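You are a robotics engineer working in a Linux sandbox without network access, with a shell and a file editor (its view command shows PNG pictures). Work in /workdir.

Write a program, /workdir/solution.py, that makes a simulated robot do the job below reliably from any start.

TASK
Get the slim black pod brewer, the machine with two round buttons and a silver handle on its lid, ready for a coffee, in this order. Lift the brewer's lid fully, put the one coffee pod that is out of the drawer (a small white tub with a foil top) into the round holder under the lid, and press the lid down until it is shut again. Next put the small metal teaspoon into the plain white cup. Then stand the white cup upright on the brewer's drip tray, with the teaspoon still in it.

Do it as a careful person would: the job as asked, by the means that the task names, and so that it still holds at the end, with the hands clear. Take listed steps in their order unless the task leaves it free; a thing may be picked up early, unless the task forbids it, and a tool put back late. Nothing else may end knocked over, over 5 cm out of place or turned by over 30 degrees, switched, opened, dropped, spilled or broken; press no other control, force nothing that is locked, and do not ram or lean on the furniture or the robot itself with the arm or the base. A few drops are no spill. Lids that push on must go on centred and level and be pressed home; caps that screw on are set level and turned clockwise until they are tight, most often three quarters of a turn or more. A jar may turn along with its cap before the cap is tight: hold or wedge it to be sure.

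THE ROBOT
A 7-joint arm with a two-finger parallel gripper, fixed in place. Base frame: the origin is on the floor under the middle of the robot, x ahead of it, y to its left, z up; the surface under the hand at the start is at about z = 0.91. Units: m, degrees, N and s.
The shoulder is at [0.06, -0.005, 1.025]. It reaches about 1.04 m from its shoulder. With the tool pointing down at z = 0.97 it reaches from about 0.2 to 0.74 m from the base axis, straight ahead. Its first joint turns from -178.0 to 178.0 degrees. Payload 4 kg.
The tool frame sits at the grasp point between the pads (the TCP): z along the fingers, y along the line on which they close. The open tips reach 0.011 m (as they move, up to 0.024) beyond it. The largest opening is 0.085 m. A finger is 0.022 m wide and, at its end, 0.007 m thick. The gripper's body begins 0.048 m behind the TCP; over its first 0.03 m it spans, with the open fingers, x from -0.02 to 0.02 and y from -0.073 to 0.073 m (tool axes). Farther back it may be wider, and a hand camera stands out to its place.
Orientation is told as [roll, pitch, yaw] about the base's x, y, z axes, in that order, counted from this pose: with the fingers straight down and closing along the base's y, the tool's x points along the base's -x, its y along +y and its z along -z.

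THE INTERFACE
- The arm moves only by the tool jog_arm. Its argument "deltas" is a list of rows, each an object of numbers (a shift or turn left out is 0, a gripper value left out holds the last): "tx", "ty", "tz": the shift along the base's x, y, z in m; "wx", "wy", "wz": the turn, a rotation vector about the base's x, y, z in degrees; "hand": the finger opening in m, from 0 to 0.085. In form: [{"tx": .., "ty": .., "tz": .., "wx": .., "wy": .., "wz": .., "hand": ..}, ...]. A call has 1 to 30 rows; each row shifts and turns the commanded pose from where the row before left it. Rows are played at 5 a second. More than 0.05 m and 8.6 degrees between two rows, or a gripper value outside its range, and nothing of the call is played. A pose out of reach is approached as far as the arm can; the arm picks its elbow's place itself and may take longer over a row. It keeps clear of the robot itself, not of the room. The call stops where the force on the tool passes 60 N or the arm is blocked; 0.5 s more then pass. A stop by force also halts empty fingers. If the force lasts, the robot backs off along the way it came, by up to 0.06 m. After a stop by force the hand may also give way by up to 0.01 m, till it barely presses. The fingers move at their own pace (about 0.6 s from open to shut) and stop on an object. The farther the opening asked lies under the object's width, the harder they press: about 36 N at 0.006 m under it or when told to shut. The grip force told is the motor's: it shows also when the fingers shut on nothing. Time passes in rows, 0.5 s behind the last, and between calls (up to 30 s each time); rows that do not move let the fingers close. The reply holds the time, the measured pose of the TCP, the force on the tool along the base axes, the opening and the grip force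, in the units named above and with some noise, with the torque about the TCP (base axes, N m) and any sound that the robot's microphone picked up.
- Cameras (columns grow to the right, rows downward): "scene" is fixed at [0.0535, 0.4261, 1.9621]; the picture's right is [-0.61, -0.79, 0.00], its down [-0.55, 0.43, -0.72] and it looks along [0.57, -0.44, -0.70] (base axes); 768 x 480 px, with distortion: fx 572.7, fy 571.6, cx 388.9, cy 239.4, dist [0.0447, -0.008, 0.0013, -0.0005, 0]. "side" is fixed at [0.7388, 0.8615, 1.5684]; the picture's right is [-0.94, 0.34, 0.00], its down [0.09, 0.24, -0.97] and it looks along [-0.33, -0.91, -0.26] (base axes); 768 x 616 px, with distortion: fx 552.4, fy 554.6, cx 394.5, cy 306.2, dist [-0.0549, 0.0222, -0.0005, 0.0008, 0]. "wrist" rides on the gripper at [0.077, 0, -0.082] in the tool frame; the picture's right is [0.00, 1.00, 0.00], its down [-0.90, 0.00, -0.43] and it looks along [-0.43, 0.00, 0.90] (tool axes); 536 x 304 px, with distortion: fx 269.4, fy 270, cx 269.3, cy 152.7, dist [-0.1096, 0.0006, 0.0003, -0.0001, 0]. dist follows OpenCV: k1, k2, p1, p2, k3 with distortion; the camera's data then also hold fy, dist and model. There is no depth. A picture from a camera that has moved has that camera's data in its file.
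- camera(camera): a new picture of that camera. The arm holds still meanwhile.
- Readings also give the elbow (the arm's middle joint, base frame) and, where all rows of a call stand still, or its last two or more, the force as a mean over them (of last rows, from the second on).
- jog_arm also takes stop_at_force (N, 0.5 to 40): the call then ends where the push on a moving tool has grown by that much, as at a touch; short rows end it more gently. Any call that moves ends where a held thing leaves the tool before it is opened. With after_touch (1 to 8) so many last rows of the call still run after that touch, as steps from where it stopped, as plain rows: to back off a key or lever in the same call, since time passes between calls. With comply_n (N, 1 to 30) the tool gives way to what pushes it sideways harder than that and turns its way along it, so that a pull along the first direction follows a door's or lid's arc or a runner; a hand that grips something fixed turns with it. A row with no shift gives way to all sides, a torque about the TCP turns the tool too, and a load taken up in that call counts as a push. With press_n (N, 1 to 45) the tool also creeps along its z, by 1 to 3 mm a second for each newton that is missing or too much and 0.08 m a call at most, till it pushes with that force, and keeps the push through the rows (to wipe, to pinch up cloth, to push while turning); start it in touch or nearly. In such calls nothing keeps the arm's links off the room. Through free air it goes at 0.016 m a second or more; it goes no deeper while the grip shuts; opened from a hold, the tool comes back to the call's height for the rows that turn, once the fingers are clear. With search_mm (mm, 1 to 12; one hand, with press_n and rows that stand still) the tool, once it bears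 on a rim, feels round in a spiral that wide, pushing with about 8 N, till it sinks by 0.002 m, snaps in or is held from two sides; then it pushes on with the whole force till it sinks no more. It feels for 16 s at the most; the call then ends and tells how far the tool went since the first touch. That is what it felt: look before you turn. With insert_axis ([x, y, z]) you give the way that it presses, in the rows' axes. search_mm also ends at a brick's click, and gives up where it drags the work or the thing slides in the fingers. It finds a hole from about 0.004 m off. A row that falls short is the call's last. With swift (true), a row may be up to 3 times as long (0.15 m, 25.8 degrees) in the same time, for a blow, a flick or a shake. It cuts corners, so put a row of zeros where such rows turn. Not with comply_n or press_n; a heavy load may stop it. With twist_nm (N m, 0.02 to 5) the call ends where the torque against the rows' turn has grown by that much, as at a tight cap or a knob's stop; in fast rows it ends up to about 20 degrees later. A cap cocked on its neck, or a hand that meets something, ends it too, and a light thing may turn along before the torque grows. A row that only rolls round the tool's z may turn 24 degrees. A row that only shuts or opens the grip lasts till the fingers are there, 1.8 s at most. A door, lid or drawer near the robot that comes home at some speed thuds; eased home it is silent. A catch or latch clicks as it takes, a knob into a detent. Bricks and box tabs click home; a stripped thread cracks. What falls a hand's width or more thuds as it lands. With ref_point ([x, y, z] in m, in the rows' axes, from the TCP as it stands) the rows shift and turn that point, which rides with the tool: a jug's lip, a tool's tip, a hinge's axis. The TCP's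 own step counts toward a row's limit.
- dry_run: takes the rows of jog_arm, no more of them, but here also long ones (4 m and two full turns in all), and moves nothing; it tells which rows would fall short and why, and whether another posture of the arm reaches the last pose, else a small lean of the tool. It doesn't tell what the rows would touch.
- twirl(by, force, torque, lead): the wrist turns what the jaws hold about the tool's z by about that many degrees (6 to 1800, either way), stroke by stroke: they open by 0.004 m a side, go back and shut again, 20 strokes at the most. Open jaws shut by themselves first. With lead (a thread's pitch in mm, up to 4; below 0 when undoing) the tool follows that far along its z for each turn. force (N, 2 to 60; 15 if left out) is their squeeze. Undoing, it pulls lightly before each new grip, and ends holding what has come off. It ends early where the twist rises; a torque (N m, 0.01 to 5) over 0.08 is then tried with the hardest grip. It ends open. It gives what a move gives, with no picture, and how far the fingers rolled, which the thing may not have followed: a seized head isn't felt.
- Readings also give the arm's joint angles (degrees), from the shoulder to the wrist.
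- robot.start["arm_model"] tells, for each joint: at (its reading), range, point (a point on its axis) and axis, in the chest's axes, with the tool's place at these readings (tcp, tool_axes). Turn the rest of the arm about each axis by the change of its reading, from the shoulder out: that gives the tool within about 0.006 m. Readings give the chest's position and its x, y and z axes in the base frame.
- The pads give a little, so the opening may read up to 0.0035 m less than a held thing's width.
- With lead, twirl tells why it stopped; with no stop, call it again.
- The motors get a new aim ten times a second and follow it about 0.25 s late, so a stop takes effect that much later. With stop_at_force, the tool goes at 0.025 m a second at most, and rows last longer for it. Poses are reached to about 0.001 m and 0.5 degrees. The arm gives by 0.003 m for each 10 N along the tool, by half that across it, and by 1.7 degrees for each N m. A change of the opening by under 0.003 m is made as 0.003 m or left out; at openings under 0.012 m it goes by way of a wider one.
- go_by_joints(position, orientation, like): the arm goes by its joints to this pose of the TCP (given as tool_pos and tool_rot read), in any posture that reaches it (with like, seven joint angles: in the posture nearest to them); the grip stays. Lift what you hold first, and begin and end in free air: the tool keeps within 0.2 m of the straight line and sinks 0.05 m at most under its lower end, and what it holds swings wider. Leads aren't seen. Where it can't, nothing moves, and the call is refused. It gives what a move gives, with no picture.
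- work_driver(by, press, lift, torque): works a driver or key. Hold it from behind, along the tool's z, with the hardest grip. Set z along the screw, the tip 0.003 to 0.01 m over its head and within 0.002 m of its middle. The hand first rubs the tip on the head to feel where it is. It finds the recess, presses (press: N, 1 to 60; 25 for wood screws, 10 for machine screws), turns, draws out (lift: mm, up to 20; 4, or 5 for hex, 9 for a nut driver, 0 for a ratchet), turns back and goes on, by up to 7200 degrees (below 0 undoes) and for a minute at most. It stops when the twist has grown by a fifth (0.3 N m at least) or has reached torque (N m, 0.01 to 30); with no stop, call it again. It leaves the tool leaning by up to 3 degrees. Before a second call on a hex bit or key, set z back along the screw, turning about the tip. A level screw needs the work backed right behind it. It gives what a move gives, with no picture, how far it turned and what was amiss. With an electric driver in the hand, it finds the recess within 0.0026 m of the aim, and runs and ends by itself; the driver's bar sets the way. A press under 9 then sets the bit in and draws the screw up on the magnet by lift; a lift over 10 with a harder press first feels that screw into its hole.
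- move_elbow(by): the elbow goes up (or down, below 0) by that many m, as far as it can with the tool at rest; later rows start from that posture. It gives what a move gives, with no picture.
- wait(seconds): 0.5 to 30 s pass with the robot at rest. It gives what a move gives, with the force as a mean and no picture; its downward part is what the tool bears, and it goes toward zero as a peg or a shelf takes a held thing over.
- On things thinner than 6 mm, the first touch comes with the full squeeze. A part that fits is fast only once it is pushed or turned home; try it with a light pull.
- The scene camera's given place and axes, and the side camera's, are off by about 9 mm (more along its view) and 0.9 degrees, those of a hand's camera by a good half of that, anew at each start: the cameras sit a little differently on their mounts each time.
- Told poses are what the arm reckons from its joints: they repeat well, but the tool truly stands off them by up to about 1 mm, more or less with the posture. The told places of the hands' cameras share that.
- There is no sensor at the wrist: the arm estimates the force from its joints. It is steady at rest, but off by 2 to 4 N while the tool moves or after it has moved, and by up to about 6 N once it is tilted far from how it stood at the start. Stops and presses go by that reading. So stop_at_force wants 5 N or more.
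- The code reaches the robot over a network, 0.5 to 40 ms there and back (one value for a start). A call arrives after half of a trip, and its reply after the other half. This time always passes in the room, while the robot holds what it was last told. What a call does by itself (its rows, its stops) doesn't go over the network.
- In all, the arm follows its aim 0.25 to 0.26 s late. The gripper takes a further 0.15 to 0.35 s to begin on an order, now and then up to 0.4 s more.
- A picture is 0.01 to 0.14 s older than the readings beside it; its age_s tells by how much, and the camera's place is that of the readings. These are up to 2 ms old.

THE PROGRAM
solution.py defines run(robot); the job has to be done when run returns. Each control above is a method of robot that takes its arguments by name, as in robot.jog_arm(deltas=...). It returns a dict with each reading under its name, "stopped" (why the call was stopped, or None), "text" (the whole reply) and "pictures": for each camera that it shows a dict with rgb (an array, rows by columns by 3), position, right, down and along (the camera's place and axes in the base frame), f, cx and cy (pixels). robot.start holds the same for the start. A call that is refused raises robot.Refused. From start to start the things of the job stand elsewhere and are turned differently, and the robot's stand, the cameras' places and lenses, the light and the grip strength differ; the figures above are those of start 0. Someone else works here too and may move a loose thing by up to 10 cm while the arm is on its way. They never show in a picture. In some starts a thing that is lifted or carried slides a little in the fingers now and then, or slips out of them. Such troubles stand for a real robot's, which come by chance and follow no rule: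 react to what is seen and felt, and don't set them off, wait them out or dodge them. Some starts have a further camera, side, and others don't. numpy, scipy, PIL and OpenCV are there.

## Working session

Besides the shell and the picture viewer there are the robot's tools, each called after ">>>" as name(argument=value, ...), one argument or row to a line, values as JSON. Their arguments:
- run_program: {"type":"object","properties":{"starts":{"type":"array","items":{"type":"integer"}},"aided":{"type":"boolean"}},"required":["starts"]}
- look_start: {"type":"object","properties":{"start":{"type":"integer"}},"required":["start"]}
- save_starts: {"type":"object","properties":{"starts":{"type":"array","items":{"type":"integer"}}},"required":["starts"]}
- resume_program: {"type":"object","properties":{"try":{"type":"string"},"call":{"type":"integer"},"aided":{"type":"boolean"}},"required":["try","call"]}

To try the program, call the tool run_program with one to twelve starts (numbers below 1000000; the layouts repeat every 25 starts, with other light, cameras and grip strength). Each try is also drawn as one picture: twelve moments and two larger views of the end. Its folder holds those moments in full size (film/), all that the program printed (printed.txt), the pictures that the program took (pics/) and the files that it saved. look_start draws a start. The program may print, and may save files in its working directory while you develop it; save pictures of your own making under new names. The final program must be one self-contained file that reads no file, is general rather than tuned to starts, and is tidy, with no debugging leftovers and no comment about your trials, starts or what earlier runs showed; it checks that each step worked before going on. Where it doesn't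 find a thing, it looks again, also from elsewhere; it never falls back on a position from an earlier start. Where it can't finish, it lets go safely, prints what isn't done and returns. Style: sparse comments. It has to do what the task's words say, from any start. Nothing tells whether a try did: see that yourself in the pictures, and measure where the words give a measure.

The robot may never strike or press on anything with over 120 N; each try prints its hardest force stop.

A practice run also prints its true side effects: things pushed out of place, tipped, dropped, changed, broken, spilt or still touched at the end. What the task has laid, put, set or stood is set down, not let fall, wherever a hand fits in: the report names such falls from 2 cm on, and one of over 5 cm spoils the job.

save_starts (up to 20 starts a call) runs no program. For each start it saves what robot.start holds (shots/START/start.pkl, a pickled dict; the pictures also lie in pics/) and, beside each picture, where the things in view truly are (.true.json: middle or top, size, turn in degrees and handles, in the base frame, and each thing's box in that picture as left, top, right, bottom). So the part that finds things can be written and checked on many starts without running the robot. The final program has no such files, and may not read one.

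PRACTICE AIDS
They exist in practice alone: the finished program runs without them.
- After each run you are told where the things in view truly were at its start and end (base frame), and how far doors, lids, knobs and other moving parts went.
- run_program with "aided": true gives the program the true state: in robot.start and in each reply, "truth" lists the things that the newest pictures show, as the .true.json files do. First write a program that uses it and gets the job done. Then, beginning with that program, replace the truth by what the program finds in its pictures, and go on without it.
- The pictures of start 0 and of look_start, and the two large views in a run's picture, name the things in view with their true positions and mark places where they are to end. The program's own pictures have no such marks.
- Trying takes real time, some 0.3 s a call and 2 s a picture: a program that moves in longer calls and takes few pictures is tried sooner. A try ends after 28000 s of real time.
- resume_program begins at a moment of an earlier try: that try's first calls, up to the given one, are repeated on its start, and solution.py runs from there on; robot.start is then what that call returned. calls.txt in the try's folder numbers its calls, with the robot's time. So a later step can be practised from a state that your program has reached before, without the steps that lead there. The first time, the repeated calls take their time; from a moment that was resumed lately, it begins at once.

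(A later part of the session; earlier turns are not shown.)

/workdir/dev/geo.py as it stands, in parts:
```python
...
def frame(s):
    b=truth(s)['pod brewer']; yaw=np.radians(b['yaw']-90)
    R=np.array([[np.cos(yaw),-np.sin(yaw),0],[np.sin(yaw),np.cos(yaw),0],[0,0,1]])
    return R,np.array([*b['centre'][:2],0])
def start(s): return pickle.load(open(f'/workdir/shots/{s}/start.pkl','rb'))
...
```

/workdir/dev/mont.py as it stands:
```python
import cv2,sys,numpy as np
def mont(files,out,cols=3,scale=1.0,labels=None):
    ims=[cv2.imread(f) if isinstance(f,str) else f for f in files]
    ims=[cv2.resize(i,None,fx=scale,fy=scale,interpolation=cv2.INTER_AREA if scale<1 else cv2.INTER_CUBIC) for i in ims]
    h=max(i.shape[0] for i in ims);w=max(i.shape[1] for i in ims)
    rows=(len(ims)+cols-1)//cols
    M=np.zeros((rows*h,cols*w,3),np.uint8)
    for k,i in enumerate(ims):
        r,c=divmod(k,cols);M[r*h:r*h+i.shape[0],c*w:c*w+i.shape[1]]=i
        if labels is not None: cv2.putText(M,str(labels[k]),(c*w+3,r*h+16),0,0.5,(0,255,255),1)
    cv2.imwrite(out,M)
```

View /workdir/v/a.png

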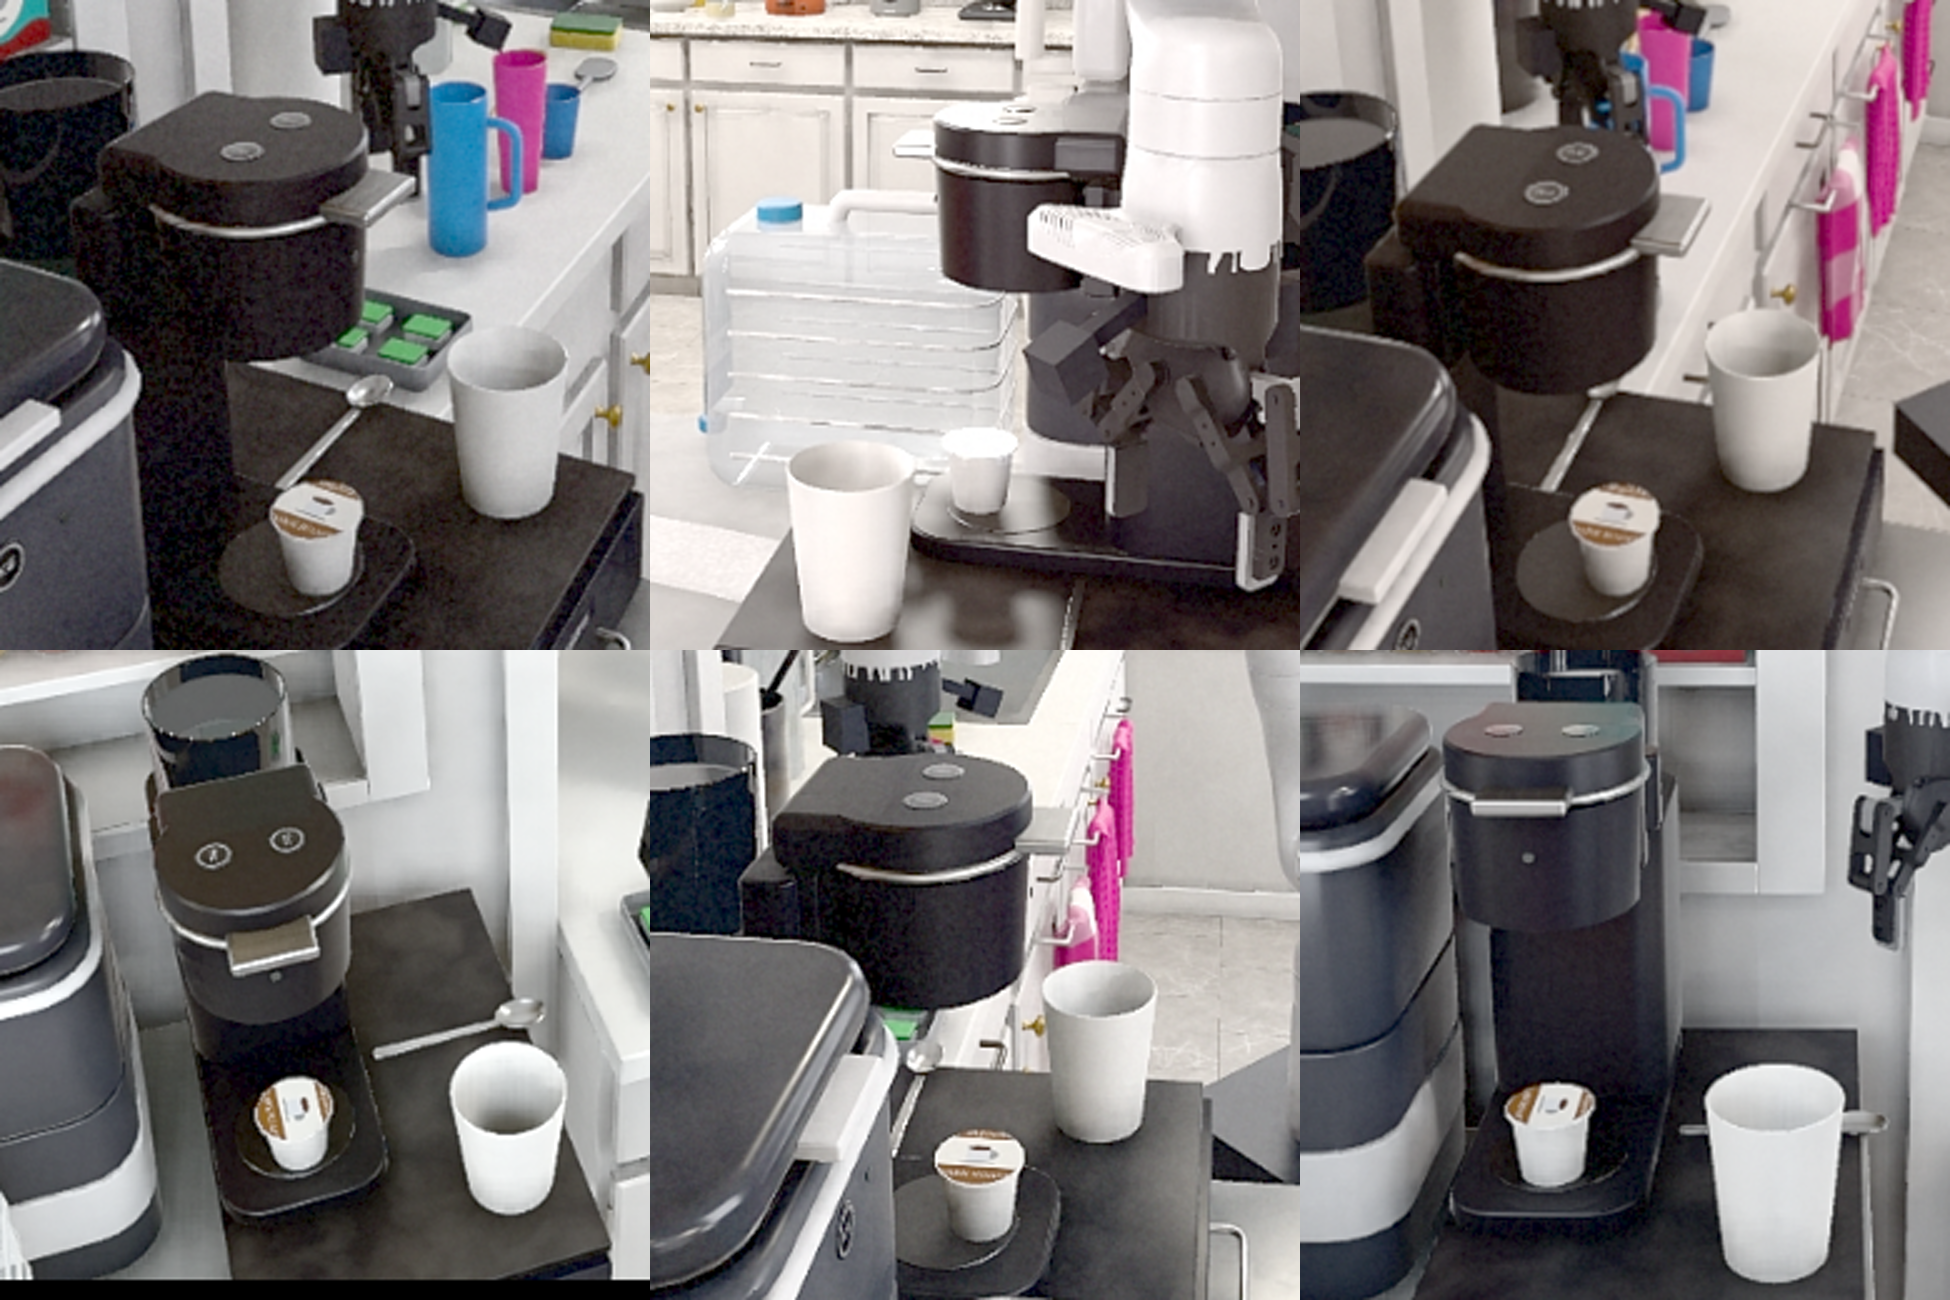

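View /workdir/v/b.png

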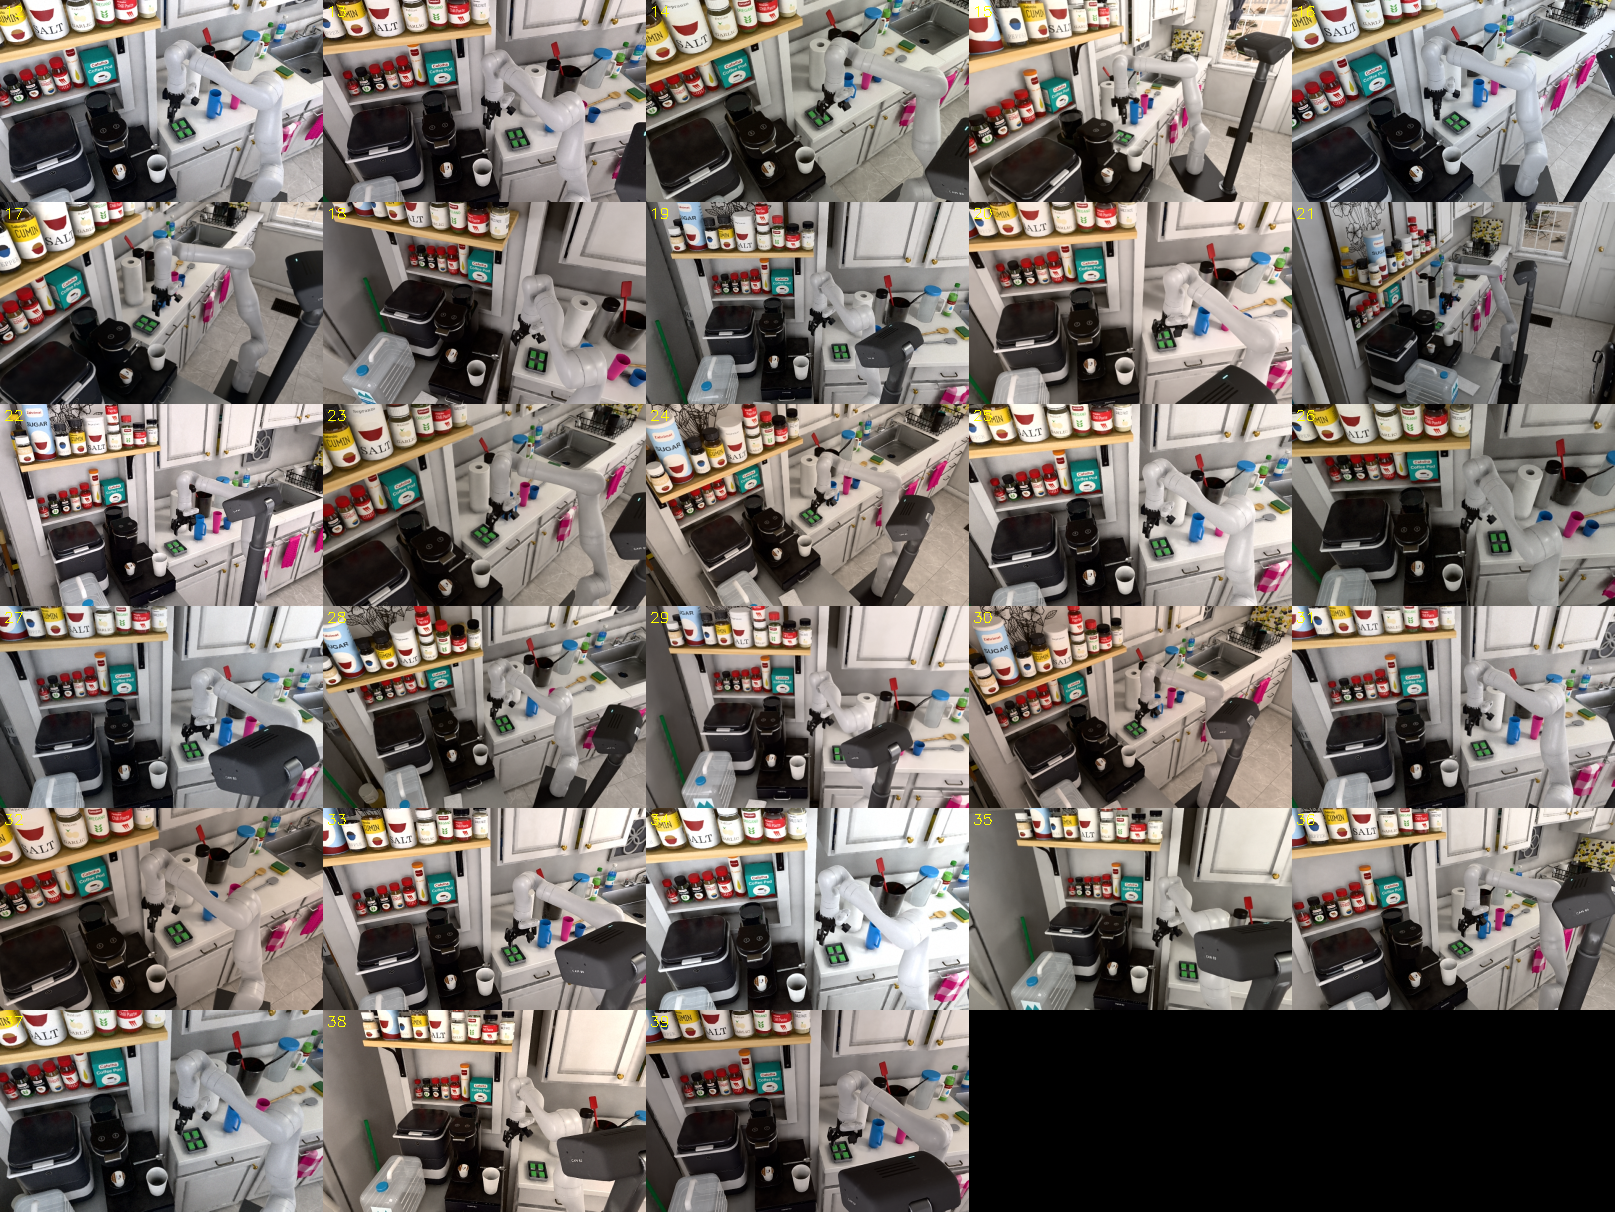

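```bash
cd /workdir/dev; cat > kin.py <<'E'
import numpy as np
from scipy.spatial.transform import Rotation as Rot
from geo import *
def rot(v): return cv2.Rodrigues(np.asarray(v,float))[0]
def logr(R): return Rot.from_matrix(R).as_rotvec()
class Arm:
    def __init__(s,st):
        m=st['arm_model']; s.at=np.radians(m['at']); s.lim=np.radians(m['range'])
        o=np.array(st['chest position'])
        s.pt=np.array(m['point'])+o; s.ax=np.array(m['axis']); s.ax/=np.linalg.norm(s.ax,axis=1)[:,None]
        s.tcp=np.array(m['tcp'])+o; s.R0=np.array(m['tool_axes']).T
    def fk(s,q):
        R=np.eye(3);t=np.zeros(3);P=[];A=[]
        for i in range(7):
            p=R@s.pt[i]+t;a=R@s.ax[i];P.append(p);A.append(a)
            Q=rot(a*(q[i]-s.at[i]));R=Q@R;t=Q@(t-p)+p
        return R@s.tcp+t,R@s.R0,np.array(P),np.array(A)
    def ik(s,q,p,R,n=30):
        q=q.copy()
        for _ in range(n):
            x,Q,P,A=s.fk(q);e=np.r_[p-x,0.3*logr(R@Q.T)]
            if np.linalg.norm(e)<1e-4:break
            J=np.r_[np.cross(A,x-P).T,0.3*A.T]
            dq=J.T@np.linalg.solve(J@J.T+1e-4*np.eye(6),e)
            q+=dq*min(1,0.3/abs(dq).max())
        return q,np.linalg.norm(e)
def hand(az,pitch,top):
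    a=np.radians(az);p=np.radians(pitch);h=-np.array([np.cos(a),np.sin(a),0]);up=np.array([0,0,1.])
    z=h*np.cos(p)-up*np.sin(p);x=h*np.sin(p)+up*np.cos(p)
    if not top:x=-x
    return np.c_[x,np.cross(z,x),z]
def path(arm,q,fr,way,show=True):
    for name,p,R in way:
        p=fr[0]@np.array(p)+fr[1];R=fr[0]@R
        x,Q,_,_=arm.fk(q);w=logr(R@Q.T)
        for f in np.linspace(0,1,15)[1:]:
            q,e=arm.ik(q,x+(p-x)*f,rot(w*f)@Q)
        P=arm.fk(q)[2]
        if show:print(f'{name:12s}',np.degrees(q).round(0),'err %.3f'%e,'elbow',(fr[0].T@(P[3]-fr[1])).round(2),'wrist',(fr[0].T@(P[5]-fr[1])).round(2))
    return q
if __name__=='__main__':
  np.set_printoptions(suppress=True,linewidth=200)
  for s in range(3):
    st=start(s);arm=Arm(st);fr=frame(s);print(s,st['joint angles'])
    way=[('up',[.12,.25,1.25],hand(90,90,0)),('mid',[.22,.12,1.3],hand(-45,70,1)),('look',[.22,0,1.36],hand(0,25,1)),('lid0',[.15,0,1.25],hand(0,0,1)),('lid1',[.06,0,1.41],hand(0,0,1)),
      ('out',[.2,0,1.3],hand(0,20,1)),('pod',[.09,0,1.06],hand(0,20,1)),('hold',[.068,0,1.27],hand(0,20,1)),('close',[.03,0,1.43],hand(0,30,1)),('out',[.22,0.1,1.3],hand(0,50,1)),
      ('mid',[.15,.2,1.2],hand(-45,90,1)),('spoon',[.015,.1,1.02],hand(90,75,0)),('up',[.1,.16,1.2],hand(90,75,0)),('ins45',[.145,.135,1.2],hand(45,45,0)),('ins',[.11,.135,1.12],hand(30,15,0)),('ins',[.11,.135,1.12],hand(15,15,0)),('ins',[.11,.135,1.12],hand(0,15,0)),('cup',[.145,.135,1.08],hand(0,45,0)),('tray',[.068,0,1.1],hand(0,45,0)),('tray',[.068,0,1.1],hand(30,45,0))]
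    path(arm,arm.at,fr,way)
E
python3 kin.py
```

```text
0 [-2.0, 17.4, 16.7, 70.8, -5.0, 92.5, -162.2]
up           [  10.    9.    5.   58.   -1.  112. -141.] err 0.000 elbow [0.3  0.48 1.44] wrist [0.12 0.25 1.56]
mid          [  39.   39.  -49.    5.   73.  147. -112.] err 0.020 elbow [0.31 0.27 1.35] wrist [0.31 0.06 1.59]
look         [ 53.  48. -66.  18. 136. 126. -66.] err 0.000 elbow [0.38 0.23 1.31] wrist [0.5  0.   1.49]
lid0         [ 27.  55. -70.  73. 135. 136. -98.] err 0.000 elbow [0.23 0.21 1.27] wrist [0.46 0.   1.25]
lid1         [ 23.  44. -67.  52. 138. 116. -75.] err 0.000 elbow [0.23 0.27 1.33] wrist [0.37 0.   1.41]
out          [ 38.  49. -75.  47. 129. 133. -84.] err 0.000 elbow [0.29 0.22 1.31] wrist [0.49 0.   1.41]
pod          [  15.   69.  -83.   82.  126.  134. -117.] err 0.000 elbow [0.14 0.2  1.18] wrist [ 0.38 -0.    1.17]
hold         [ 18.  51. -82.  59. 127. 126. -87.] err 0.000 elbow [0.19 0.25 1.3 ] wrist [0.36 0.   1.38]
close        [ 39.  44. -90.   4. 156. 111. -46.] err 0.042 elbow [0.3  0.25 1.33] wrist [0.3  0.03 1.56]
out          [  31.   49. -119.   46.  138.  154.  -84.] err 0.000 elbow [0.25 0.23 1.31] wrist [0.42 0.1  1.54]
mid          [  19.   66. -180.   66.  151.  180. -137.] err 0.000 elbow [0.16 0.2  1.2 ] wrist [0.15 0.2  1.51]
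spoon        [   8.   92. -184.   81.  168.  157. -154.] err 0.000 elbow [0.07 0.21 1.01] wrist [0.01 0.18 1.32]
up           [  14.   67. -186.   70.  170.  169. -160.] err 0.000 elbow [0.13 0.21 1.19] wrist [0.1  0.24 1.5 ]
ins45        [  23.   72. -166.  103.  195.  169. -188.] err 0.000 elbow [0.18 0.17 1.16] wrist [0.3  0.29 1.42]
ins          [  16.   89. -134.  133.  212.  164. -201.] err 0.000 elbow [0.12 0.17 1.04] wrist [0.37 0.28 1.2 ]
ins          [  16.   87. -125.  121.  220.  166. -206.] err 0.000 elbow [0.13 0.17 1.05] wrist [0.4  0.21 1.2 ]
ins          [  17.   87. -119.  107.  225.  167. -210.] err 0.000 elbow [0.13 0.17 1.06] wrist [0.41 0.14 1.2 ]
cup          [  23.   87. -142.   98.  221.  174. -210.] err 0.000 elbow [0.17 0.15 1.05] wrist [0.36 0.14 1.3 ]
tray         [  30.   88. -159.   68.  218.  142. -223.] err 0.000 elbow [0.22 0.13 1.04] wrist [0.29 0.   1.32]
tray         [  25.   91. -163.   90.  203.  143. -203.] err 0.000 elbow [0.18 0.14 1.02] wrist [0.26 0.11 1.32]
1 [-6.9, 17.5, 17.5, 70.7, -5.2, 92.5, -156.7]
up           [   2.   -1.    7.   70.    0.  111. -129.] err 0.000 elbow [0.34 0.44 1.45] wrist [0.12 0.25 1.56]
mid          [  31.   17.  -13.   41.   25.  133. -118.] err 0.000 elbow [0.31 0.31 1.43] wrist [0.29 0.05 1.59]
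look         [ 57.  22. -15.  54.  75. 118. -87.] err 0.000 elbow [0.37 0.28 1.41] wrist [0.5  0.   1.49]
lid0         [  53.   25.  -10.   95.   85.  107. -121.] err 0.000 elbow [0.36 0.25 1.41] wrist [ 0.46 -0.    1.25]
lid1         [ 44.  17.  -7.  76.  92.  95. -93.] err 0.000 elbow [0.33 0.31 1.43] wrist [ 0.37 -0.    1.41]
out          [  55.   21.  -14.   72.   73.  111. -101.] err 0.000 elbow [0.36 0.29 1.42] wrist [ 0.49 -0.    1.41]
pod          [  43.   31.  -11.  104.   75.   84. -136.] err 0.000 elbow [0.33 0.22 1.39] wrist [ 0.38 -0.    1.17]
hold         [  39.   18.  -11.   82.   73.   92. -100.] err 0.000 elbow [0.32 0.31 1.43] wrist [ 0.36 -0.    1.38]
close        [ 36.  25.  -9.  31.  67. 104. -58.] err 0.000 elbow [0.31 0.26 1.41] wrist [0.3  0.   1.58]
out          [ 43.   6. -18.  66.  44. 113. -90.] err 0.000 elbow [0.33 0.39 1.44] wrist [0.42 0.1  1.54]
mid          [ 13.  -1.   8.  79.   0. 102. -95.] err 0.000 elbow [0.34 0.44 1.45] wrist [0.15 0.2  1.51]
spoon        [   5.   16.   16.   94.  -19.   62. -117.] err 0.000 elbow [0.26 0.34 1.43] wrist [0.01 0.18 1.32]
up           [   8.   -0.   15.   81.  -12.   90. -129.] err 0.000 elbow [0.34 0.44 1.45] wrist [0.1  0.24 1.5 ]
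ins45        [  -4.  -25.  -16.  111.    3.   48. -194.] err 0.000 elbow [0.47 0.55 1.41] wrist [0.3  0.29 1.42]
ins          [ -53.  -43.  -57.  146.    5.  -11. -221.] err 0.000 elbow [0.63 0.4  1.33] wrist [0.37 0.28 1.2 ]
ins          [ -62.  -57.  -65.  136.   -3.   10. -229.] err 0.000 elbow [0.68 0.34 1.25] wrist [0.4  0.21 1.2 ]
ins          [ -71.  -66.  -69.  124.   -6.   30. -235.] err 0.000 elbow [0.69 0.27 1.19] wrist [0.41 0.14 1.2 ]
cup          [ -69.  -44.  -70.  113.   -9.   52. -228.] err 0.000 elbow [0.62 0.32 1.33] wrist [0.36 0.14 1.3 ]
tray         [ -98.  -45.  -90.   88.  -14.   57. -227.] err 0.000 elbow [0.53 0.2  1.32] wrist [0.29 0.   1.32]
tray         [ -90.  -24.  -94.  106.   -8.   31. -203.] err 0.000 elbow [0.48 0.32 1.41] wrist [0.26 0.11 1.32]
2 [-24.6, 27.7, -63.1, 69.3, 24.7, 96.6, 147.4]
up           [ -9.  30. -85.  49.  36. 122. 216.] err 0.000 elbow [0.27 0.47 1.39] wrist [0.12 0.25 1.56]
mid          [ 44.  32. -74.  32.  66. 141. 248.] err 0.000 elbow [0.31 0.28 1.39] wrist [0.29 0.05 1.59]
look         [ 58.  27. -66.  61.  95. 118. 275.] err 0.000 elbow [0.37 0.27 1.4 ] wrist [0.5  0.   1.49]
lid0         [ 51.  34. -58.  98. 109. 115. 243.] err 0.000 elbow [0.32 0.25 1.38] wrist [ 0.46 -0.    1.25]
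lid1         [ 41.  27. -59.  75. 113.  96. 271.] err 0.000 elbow [0.33 0.31 1.4 ] wrist [ 0.37 -0.    1.41]
out          [ 52.  27. -66.  78.  93. 114. 261.] err 0.000 elbow [0.35 0.28 1.4 ] wrist [ 0.49 -0.    1.41]
pod          [ 42.  45. -58. 103. 103. 101. 230.] err 0.000 elbow [0.25 0.24 1.33] wrist [ 0.38 -0.    1.17]
hold         [ 36.  31. -65.  79.  97.  98. 264.] err 0.000 elbow [0.3  0.31 1.39] wrist [ 0.36 -0.    1.38]
close        [ 58.  36. -59.  18. 103. 102. 312.] err 0.000 elbow [0.34 0.23 1.37] wrist [0.3  0.   1.58]
out          [ 23.  18. -86.  67.  62. 112. 275.] err 0.000 elbow [0.36 0.39 1.43] wrist [0.42 0.1  1.54]
mid          [ -8.  31. -87.  63.  33. 112. 250.] err 0.000 elbow [0.27 0.47 1.39] wrist [0.15 0.2  1.51]
spoon        [ -3.  47. -69.  70.  35.  77. 212.] err 0.000 elbow [0.17 0.45 1.32] wrist [0.01 0.18 1.32]
up           [-12.  31. -79.  61.  23.  98. 215.] err 0.000 elbow [0.27 0.48 1.39] wrist [0.1  0.24 1.5 ]
ins45        [ -86.   17. -137.  105.   20.   44.  168.] err 0.000 elbow [0.48 0.54 1.43] wrist [0.3  0.29 1.42]
ins          [-219.   25. -243.  146.   24.  -35.  140.] err 0.000 elbow [0.61 0.3  1.4 ] wrist [0.37 0.28 1.2 ]
ins          [-221.   42. -250.  139.   10.  -15.  131.] err 0.000 elbow [0.68 0.23 1.33] wrist [0.4  0.21 1.2 ]
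ins          [-224.   55. -255.  128.    2.    8.  123.] err 0.000 elbow [0.71 0.17 1.26] wrist [0.41 0.14 1.2 ]
cup          [-220.   29. -258.  115.    3.   37.  132.] err 0.000 elbow [0.63 0.28 1.39] wrist [0.36 0.14 1.3 ]
tray         [-252.   38. -285.   86.   -6.   48.  135.] err 0.000 elbow [0.55 0.17 1.35] wrist [0.29 0.   1.32]
tray         [-260.   18. -301.  101.   -5.   26.  165.] err 0.000 elbow [0.49 0.29 1.42] wrist [0.26 0.11 1.32]
```

```bash
cd /workdir/dev; cat > xlib.py <<'E'
import numpy as np, cv2, pickle, os
from scipy.spatial.transform import Rotation as Rot
np.set_printoptions(precision=4,suppress=True,linewidth=200)
def rot(v): return Rot.from_rotvec(v).as_matrix()
def logr(R): return Rot.from_matrix(R).as_rotvec()
DOWN=np.diag([-1.,1,-1])
def hand(az,pitch,top):
    a=np.radians(az);p=np.radians(pitch);h=-np.array([np.cos(a),np.sin(a),0]);up=np.array([0,0,1.])
    z=h*np.cos(p)-up*np.sin(p);x=h*np.sin(p)+up*np.cos(p)
    if not top:x=-x
    return np.c_[x,np.cross(z,x),z]
class X:
    def __init__(s,robot,stand):
        s.r=robot;s.last=robot.start
        x,y,a={0:(0.6788,0.1344,135),1:(0.6081,0.0636,135),2:(0.535,0.425,180)}[stand]
        s.F=rot([0,0,np.radians(a)]);s.o=np.array([x,y,0])
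    def pose(s):
        R=Rot.from_euler('xyz',s.last['tool_rot'],degrees=True).as_matrix()@DOWN
        return s.F.T@(np.array(s.last['tool_pos'])-s.o),s.F.T@R
    def show(s,tag=''):
        l=s.last
        print(tag,'t',l['time_s'],'p',s.pose()[0],'z',s.pose()[1][:,2].round(2),'F',(s.F.T@l['force']).round(1),'M',(s.F.T@l['moment']).round(2),'w',l['grip_width'],l['grasp_force'],'q',l['joint angles'],'stop',l['stopped'],{k:v for k,v in l.items() if 'sound' in k})
    def rows(s,way,step=0.03,turn=8,grip=None):
        p,R=s.pose();out=[]
        for q,Q in way:
            q=np.array(q,float);Q=R if Q is None else Q
            d=s.F@(q-p);w=np.degrees(s.F@logr(Q@R.T))
            n=int(max(1,np.ceil(np.linalg.norm(d)/step),np.ceil(np.linalg.norm(w)/turn)))
            r=dict(zip(['tx','ty','tz','wx','wy','wz'],map(float,np.r_[d,w]/n)))
            if grip is not None:r['hand']=grip
            out+=[r]*n;p,R=q,Q
        return out
    def path(s,way,step=0.03,turn=8,grip=None,tag='',**k):
        rows=s.rows(way,step,turn,grip)
        for i in range(0,len(rows),30):
            s.last=s.r.jog_arm(deltas=rows[i:i+30],**k)
            if s.last['stopped']:break
        s.show(tag)
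    def go(s,p,R=None,**k): s.path([(p,R)],**k)
    def grip(s,w):
        s.last=s.r.jog_arm(deltas=[{'hand':w}]);s.show('grip')
    def joints(s,p,R,like=None):
        e=Rot.from_matrix(s.F@R@DOWN).as_euler('xyz',degrees=True)
        k={} if like is None else dict(like=list(like))
        s.last=s.r.go_by_joints(position=(s.F@np.array(p)+s.o).tolist(),orientation=e.tolist(),**k);s.show('joints')
    def pic(s,c='wrist'):
        r=s.r.camera(camera=c);return r
E
cat > e1.py <<'E'
def run(robot):
    print(os.getcwd(),os.listdir('.'),[a for a in dir(robot) if not a.startswith('_')])
    x=X(robot,1)
    x.go([.1,.27,1.2],hand(60,90,0))
    print(x.last['text'],x.last.keys(),list(x.last['pictures']))
    x.pic()
    x.go([.2,.2,1.25],hand(-45,75,1))
    x.pic()
    x.go([.22,.05,1.3],hand(0,35,1))
    x.pic()
    x.go([.19,0,1.33],hand(0,20,1))
    x.pic();x.pic('scene');x.pic('side')
    x.go([.2,0,1.22],hand(0,0,1))
    x.pic()
    x.go([.2,0,1.1],hand(0,15,1))
    x.pic();x.pic('scene');x.pic('side')
    x.go([.22,0.1,1.22],hand(15,30,1))
    x.pic()
    print(x.last['text'])
E
cat xlib.py e1.py > ../solution.py
```

```text
(no output)
```

>>> run_program(
  starts=[1],
  aided=true,
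)

```text
start 1: the program ran to its end; ended at 14 s after 18 calls; force stops 0; side effects: none; picture: runs/003_start1/film.png
truly, at the start (base frame, m): brewer lid middle [0.571, 0.1, 1.272], turned to 0.0 degrees (shut 0.0, open 80.0); dark roast pod middle [0.544, 0.127, 1.043], turned 135.0 degrees; teaspoon middle [0.502, -0.021, 1.007], turned 135.0 degrees; coffee cup middle [0.41, 0.071, 1.053], turned 135.0 degrees; brewer's drip tray top [0.56, 0.112, 1.022], turned 135.0 degrees; pod brewer middle [0.608, 0.064, 1.131], turned -135.0 degrees; dishwasher tablet middle [0.397, -0.225, 0.922], turned 135.0 degrees; pod stand middle [0.536, 0.048, 0.962], turned -135.0 degrees; dishwasher tablet middle [0.44, -0.267, 0.922], turned 135.0 degrees; tablet tray middle [0.403, -0.262, 0.922], turned 135.0 degrees; brewer tank middle [0.663, 0.008, 1.25], turned -135.0 degrees; dishwasher tablet middle [0.366, -0.256, 0.922], turned 135.0 degrees; dishwasher tablet middle [0.409, -0.298, 0.922], turned 135.0 degrees; large cup button middle [0.543, 0.098, 1.286], slid to -0.0 (shut 0.0, open 0.002); pod drawer middle [0.493, 0.09, 0.939], slid to 0.0 (shut 0.0, open 0.25); coffee pod box middle [0.727, -0.122, 1.332], turned -135.0 degrees
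truly, at the end (base frame, m): brewer lid middle [0.571, 0.1, 1.272], turned to 0.0 degrees (shut 0.0, open 80.0); dark roast pod middle [0.544, 0.127, 1.043], turned 135.0 degrees; teaspoon middle [0.502, -0.021, 1.007], turned 135.0 degrees; coffee cup middle [0.41, 0.071, 1.053], turned 135.0 degrees; brewer's drip tray top [0.56, 0.112, 1.022], turned 135.0 degrees; large cup button middle [0.543, 0.098, 1.286], slid to -0.0 (shut 0.0, open 0.002); small cup button middle [0.574, 0.129, 1.286], slid to -0.0 (shut 0.0, open 0.002); pod brewer middle [0.608, 0.064, 1.131], turned -135.0 degrees; pod drawer middle [0.493, 0.09, 0.939], slid to 0.0 (shut 0.0, open 0.25); pod stand middle [0.536, 0.048, 0.962], turned -135.0 degrees; brewer tank middle [0.663, 0.008, 1.25], turned -135.0 degrees; ice button middle [0.702, 0.267, 1.18], slid to -0.0 (shut 0.0, open 0.002); white cloth middle [0.431, 0.353, 0.921], its own corners [[0.406, 0.457, 0.921], [0.406, 0.456, 0.923], [0.516, 0.292, 0.923], [0.518, 0.293, 0.921]], 58% lying open; ice maker lid middle [0.776, 0.193, 1.241], turned to -0.0 degrees (shut 0.0, open 85.0); sealed water jug middle [0.613, 0.419, 1.047], turned -135.0 degrees; ice maker middle [0.778, 0.191, 1.072], turned -135.0 degrees
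truly, parts that move: brewer lid turns from 0 (shut) to 80 (open) degrees: 0 at the start, 0 to 0 on the way, 0 at the end; large cup button slides from 0 (shut) to 2 (open) mm: -0 at the start, -0 to -0 on the way, -0 at the end; pod drawer slides from 0 (shut) to 250 (open) mm: 0 at the start, 0 to 0 on the way, 0 at the end; small cup button slides from 0 (shut) to 2 (open) mm: -0 at the start, -0 to -0 on the way, -0 at the end; ice button slides from 0 (shut) to 2 (open) mm: -0 at the start, -0 to -0 on the way, -0 at the end; ice maker lid turns from 0 (shut) to 85 (open) degrees: -0 at the start, -0 to -0 on the way, -0 at the end
/workdir/runs/003_start1 ['.link', 'solution.py', 'printed.txt', 'pics'] ['Refused', 'start']
 t 1.8 p [0.1004 0.2698 1.2001] z [-0.01 -0.   -1.  ] F [-0.6  0.2  1.3] M [ 0.09 -0.13  0.03] w 0.0851 0.0 q [1.0, -2.8, 11.3, 80.9, 0.7, 101.5, -154.8] stop None {}
time_s: 1.8
tool_pos: [0.3463, -0.0562, 1.2001]
tool_rot: [-0.3, -0.2, 14.8]
force: [0.3, -0.6, 1.3]
moment: [0.03, 0.16, 0.03]
grip_width: 0.0851
grasp_force: 0.0
joint angles: [1.0, -2.8, 11.3, 80.9, 0.7, 101.5, -154.8]
elbow: [0.0409, -0.0061, 1.445]
joints allow a turn about the tool's z of: [20.0, -330.0]
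chest position: [-0.0, 0.0, 1.0246]
chest axes: [[1.0, 0.0, 0.0], [0.0, 1.0, 0.0], [0.0, 0.0, 1.0]] dict_keys(['stopped', 'text', 'time_s', 'tool_pos', 'tool_rot', 'force', 'moment', 'grip_width', 'grasp_force', 'joint angles', 'elbow', "joints allow a turn about the tool's z of", 'chest position', 'chest axes', 'truth', 'pictures']) []
 t 4.3 p [0.2001 0.1997 1.25  ] z [-0.19  0.19 -0.96] F [-0.6 -0.1  1.4] M [ 0.26 -0.15  0.07] w 0.0851 0.0 q [20.4, 1.2, -8.4, 69.7, 15.2, 116.1, -112.5] stop None {}
 t 7.2 p [0.2193 0.0506 1.3004] z [-0.81 -0.   -0.58] F [1.  0.6 1.6] M [0.03 0.01 0.47] w 0.0851 0.0 q [50.1, 13.5, -18.6, 68.8, 59.2, 113.1, -96.8] stop None {}
 t 8.5 p [ 0.1899 -0.0001  1.3301] z [-0.94  0.01 -0.34] F [1.3 0.7 0. ] M [0.04 0.01 0.5 ] w 0.0851 0.1 q [52.9, 20.6, -15.3, 67.2, 75.1, 112.0, -95.1] stop None {}
 t 10.7 p [ 0.1998 -0.0002  1.22  ] z [-1.   -0.01 -0.  ] F [1.3 0.8 1.2] M [ 0.01 -0.22  0.6 ] w 0.0851 0.0 q [66.8, 28.3, 1.2, 95.3, 77.8, 106.4, -125.3] stop None {}
 t 12.2 p [ 0.2005 -0.0002  1.0997] z [-0.97  0.   -0.26] F [0.5 1.2 1. ] M [-0.08  0.05  0.5 ] w 0.0851 0.0 q [63.3, 31.7, -2.2, 98.6, 66.4, 95.7, -134.2] stop None {}
 t 14.0 p [0.2202 0.1    1.2205] z [-0.83 -0.22 -0.5 ] F [-0.1 -0.2  0.6] M [ 0.15 -0.11  0.38] w 0.0851 0.1 q [63.0, -1.2, -8.9, 103.8, 57.8, 93.6, -106.7] stop None {}
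time_s: 14.0
tool_pos: [0.3817, 0.1486, 1.2205]
tool_rot: [0.4, 59.8, 150.5]
force: [0.2, 0.1, 0.6]
moment: [-0.03, 0.18, 0.38]
grip_width: 0.0851
grasp_force: 0.1
joint angles: [63.0, -1.2, -8.9, 103.8, 57.8, 93.6, -106.7]
elbow: [0.061, -0.011, 1.4449]
joints allow a turn about the tool's z of: [60.0, -280.0]
chest position: [-0.0, 0.0, 1.0246]
chest axes: [[1.0, 0.0, 0.0], [0.0, 1.0, 0.0], [0.0, 0.0, 1.0]]
```

```bash
cd /workdir; ls runs/003_start1 runs/003_start1/*/; cat runs/003_start1/calls.txt | cut -c1-200; cd dev; python3 -c "
from mont import *
import glob
f=sorted(glob.glob('../runs/003_start1/pics/*wrist.png'));print(f)
mont(f[-6:],'../v/a.png',2,1.7,[x[-14:] for x in f[-6:]])"
```

```text
runs/003_start1:
calls.txt
film
film.png
pics
printed.txt
solution.py

runs/003_start1/film/:
00_0s.png
01_0s.png
02_7s.png
03_7s.png
04_7s.png
05_9s.png
06_9s.png
07_12s.png
08_12s.png
09_12s.png
10_14s.png
11_14s.png

runs/003_start1/pics/:
000_scene.json
000_scene.png
000_side.json
000_side.png
000_wrist.json
000_wrist.png
002_wrist.json
002_wrist.png
004_wrist.json
004_wrist.png
007_wrist.json
007_wrist.png
009_wrist.json
009_wrist.png
010_scene.json
010_scene.png
011_side.json
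011_side.png
013_wrist.json
013_wrist.png
015_wrist.json
015_wrist.png
016_scene.json
016_scene.png
017_side.json
017_side.png
019_wrist.json
019_wrist.png
1 1.8 s jog_arm
2 1.8 s camera
3 4.3 s jog_arm
4 4.3 s camera
5 7.2 s jog_arm
6 7.2 s camera
7 8.5 s jog_arm
8 8.5 s camera
9 8.5 s camera
10 8.6 s camera
11 10.7 s jog_arm
12 10.7 s camera
13 12.2 s jog_arm
14 12.2 s camera
15 12.2 s camera
16 12.3 s camera
17 14.0 s jog_arm
18 14.0 s camera
['../runs/003_start1/pics/000_wrist.png', '../runs/003_start1/pics/002_wrist.png', '../runs/003_start1/pics/004_wrist.png', '../runs/003_start1/pics/007_wrist.png', '../runs/003_start1/pics/009_wrist.png', '../runs/003_start1/pics/013_wrist.png', '../runs/003_start1/pics/015_wrist.png', '../runs/003_start1/pics/019_wrist.png']
```

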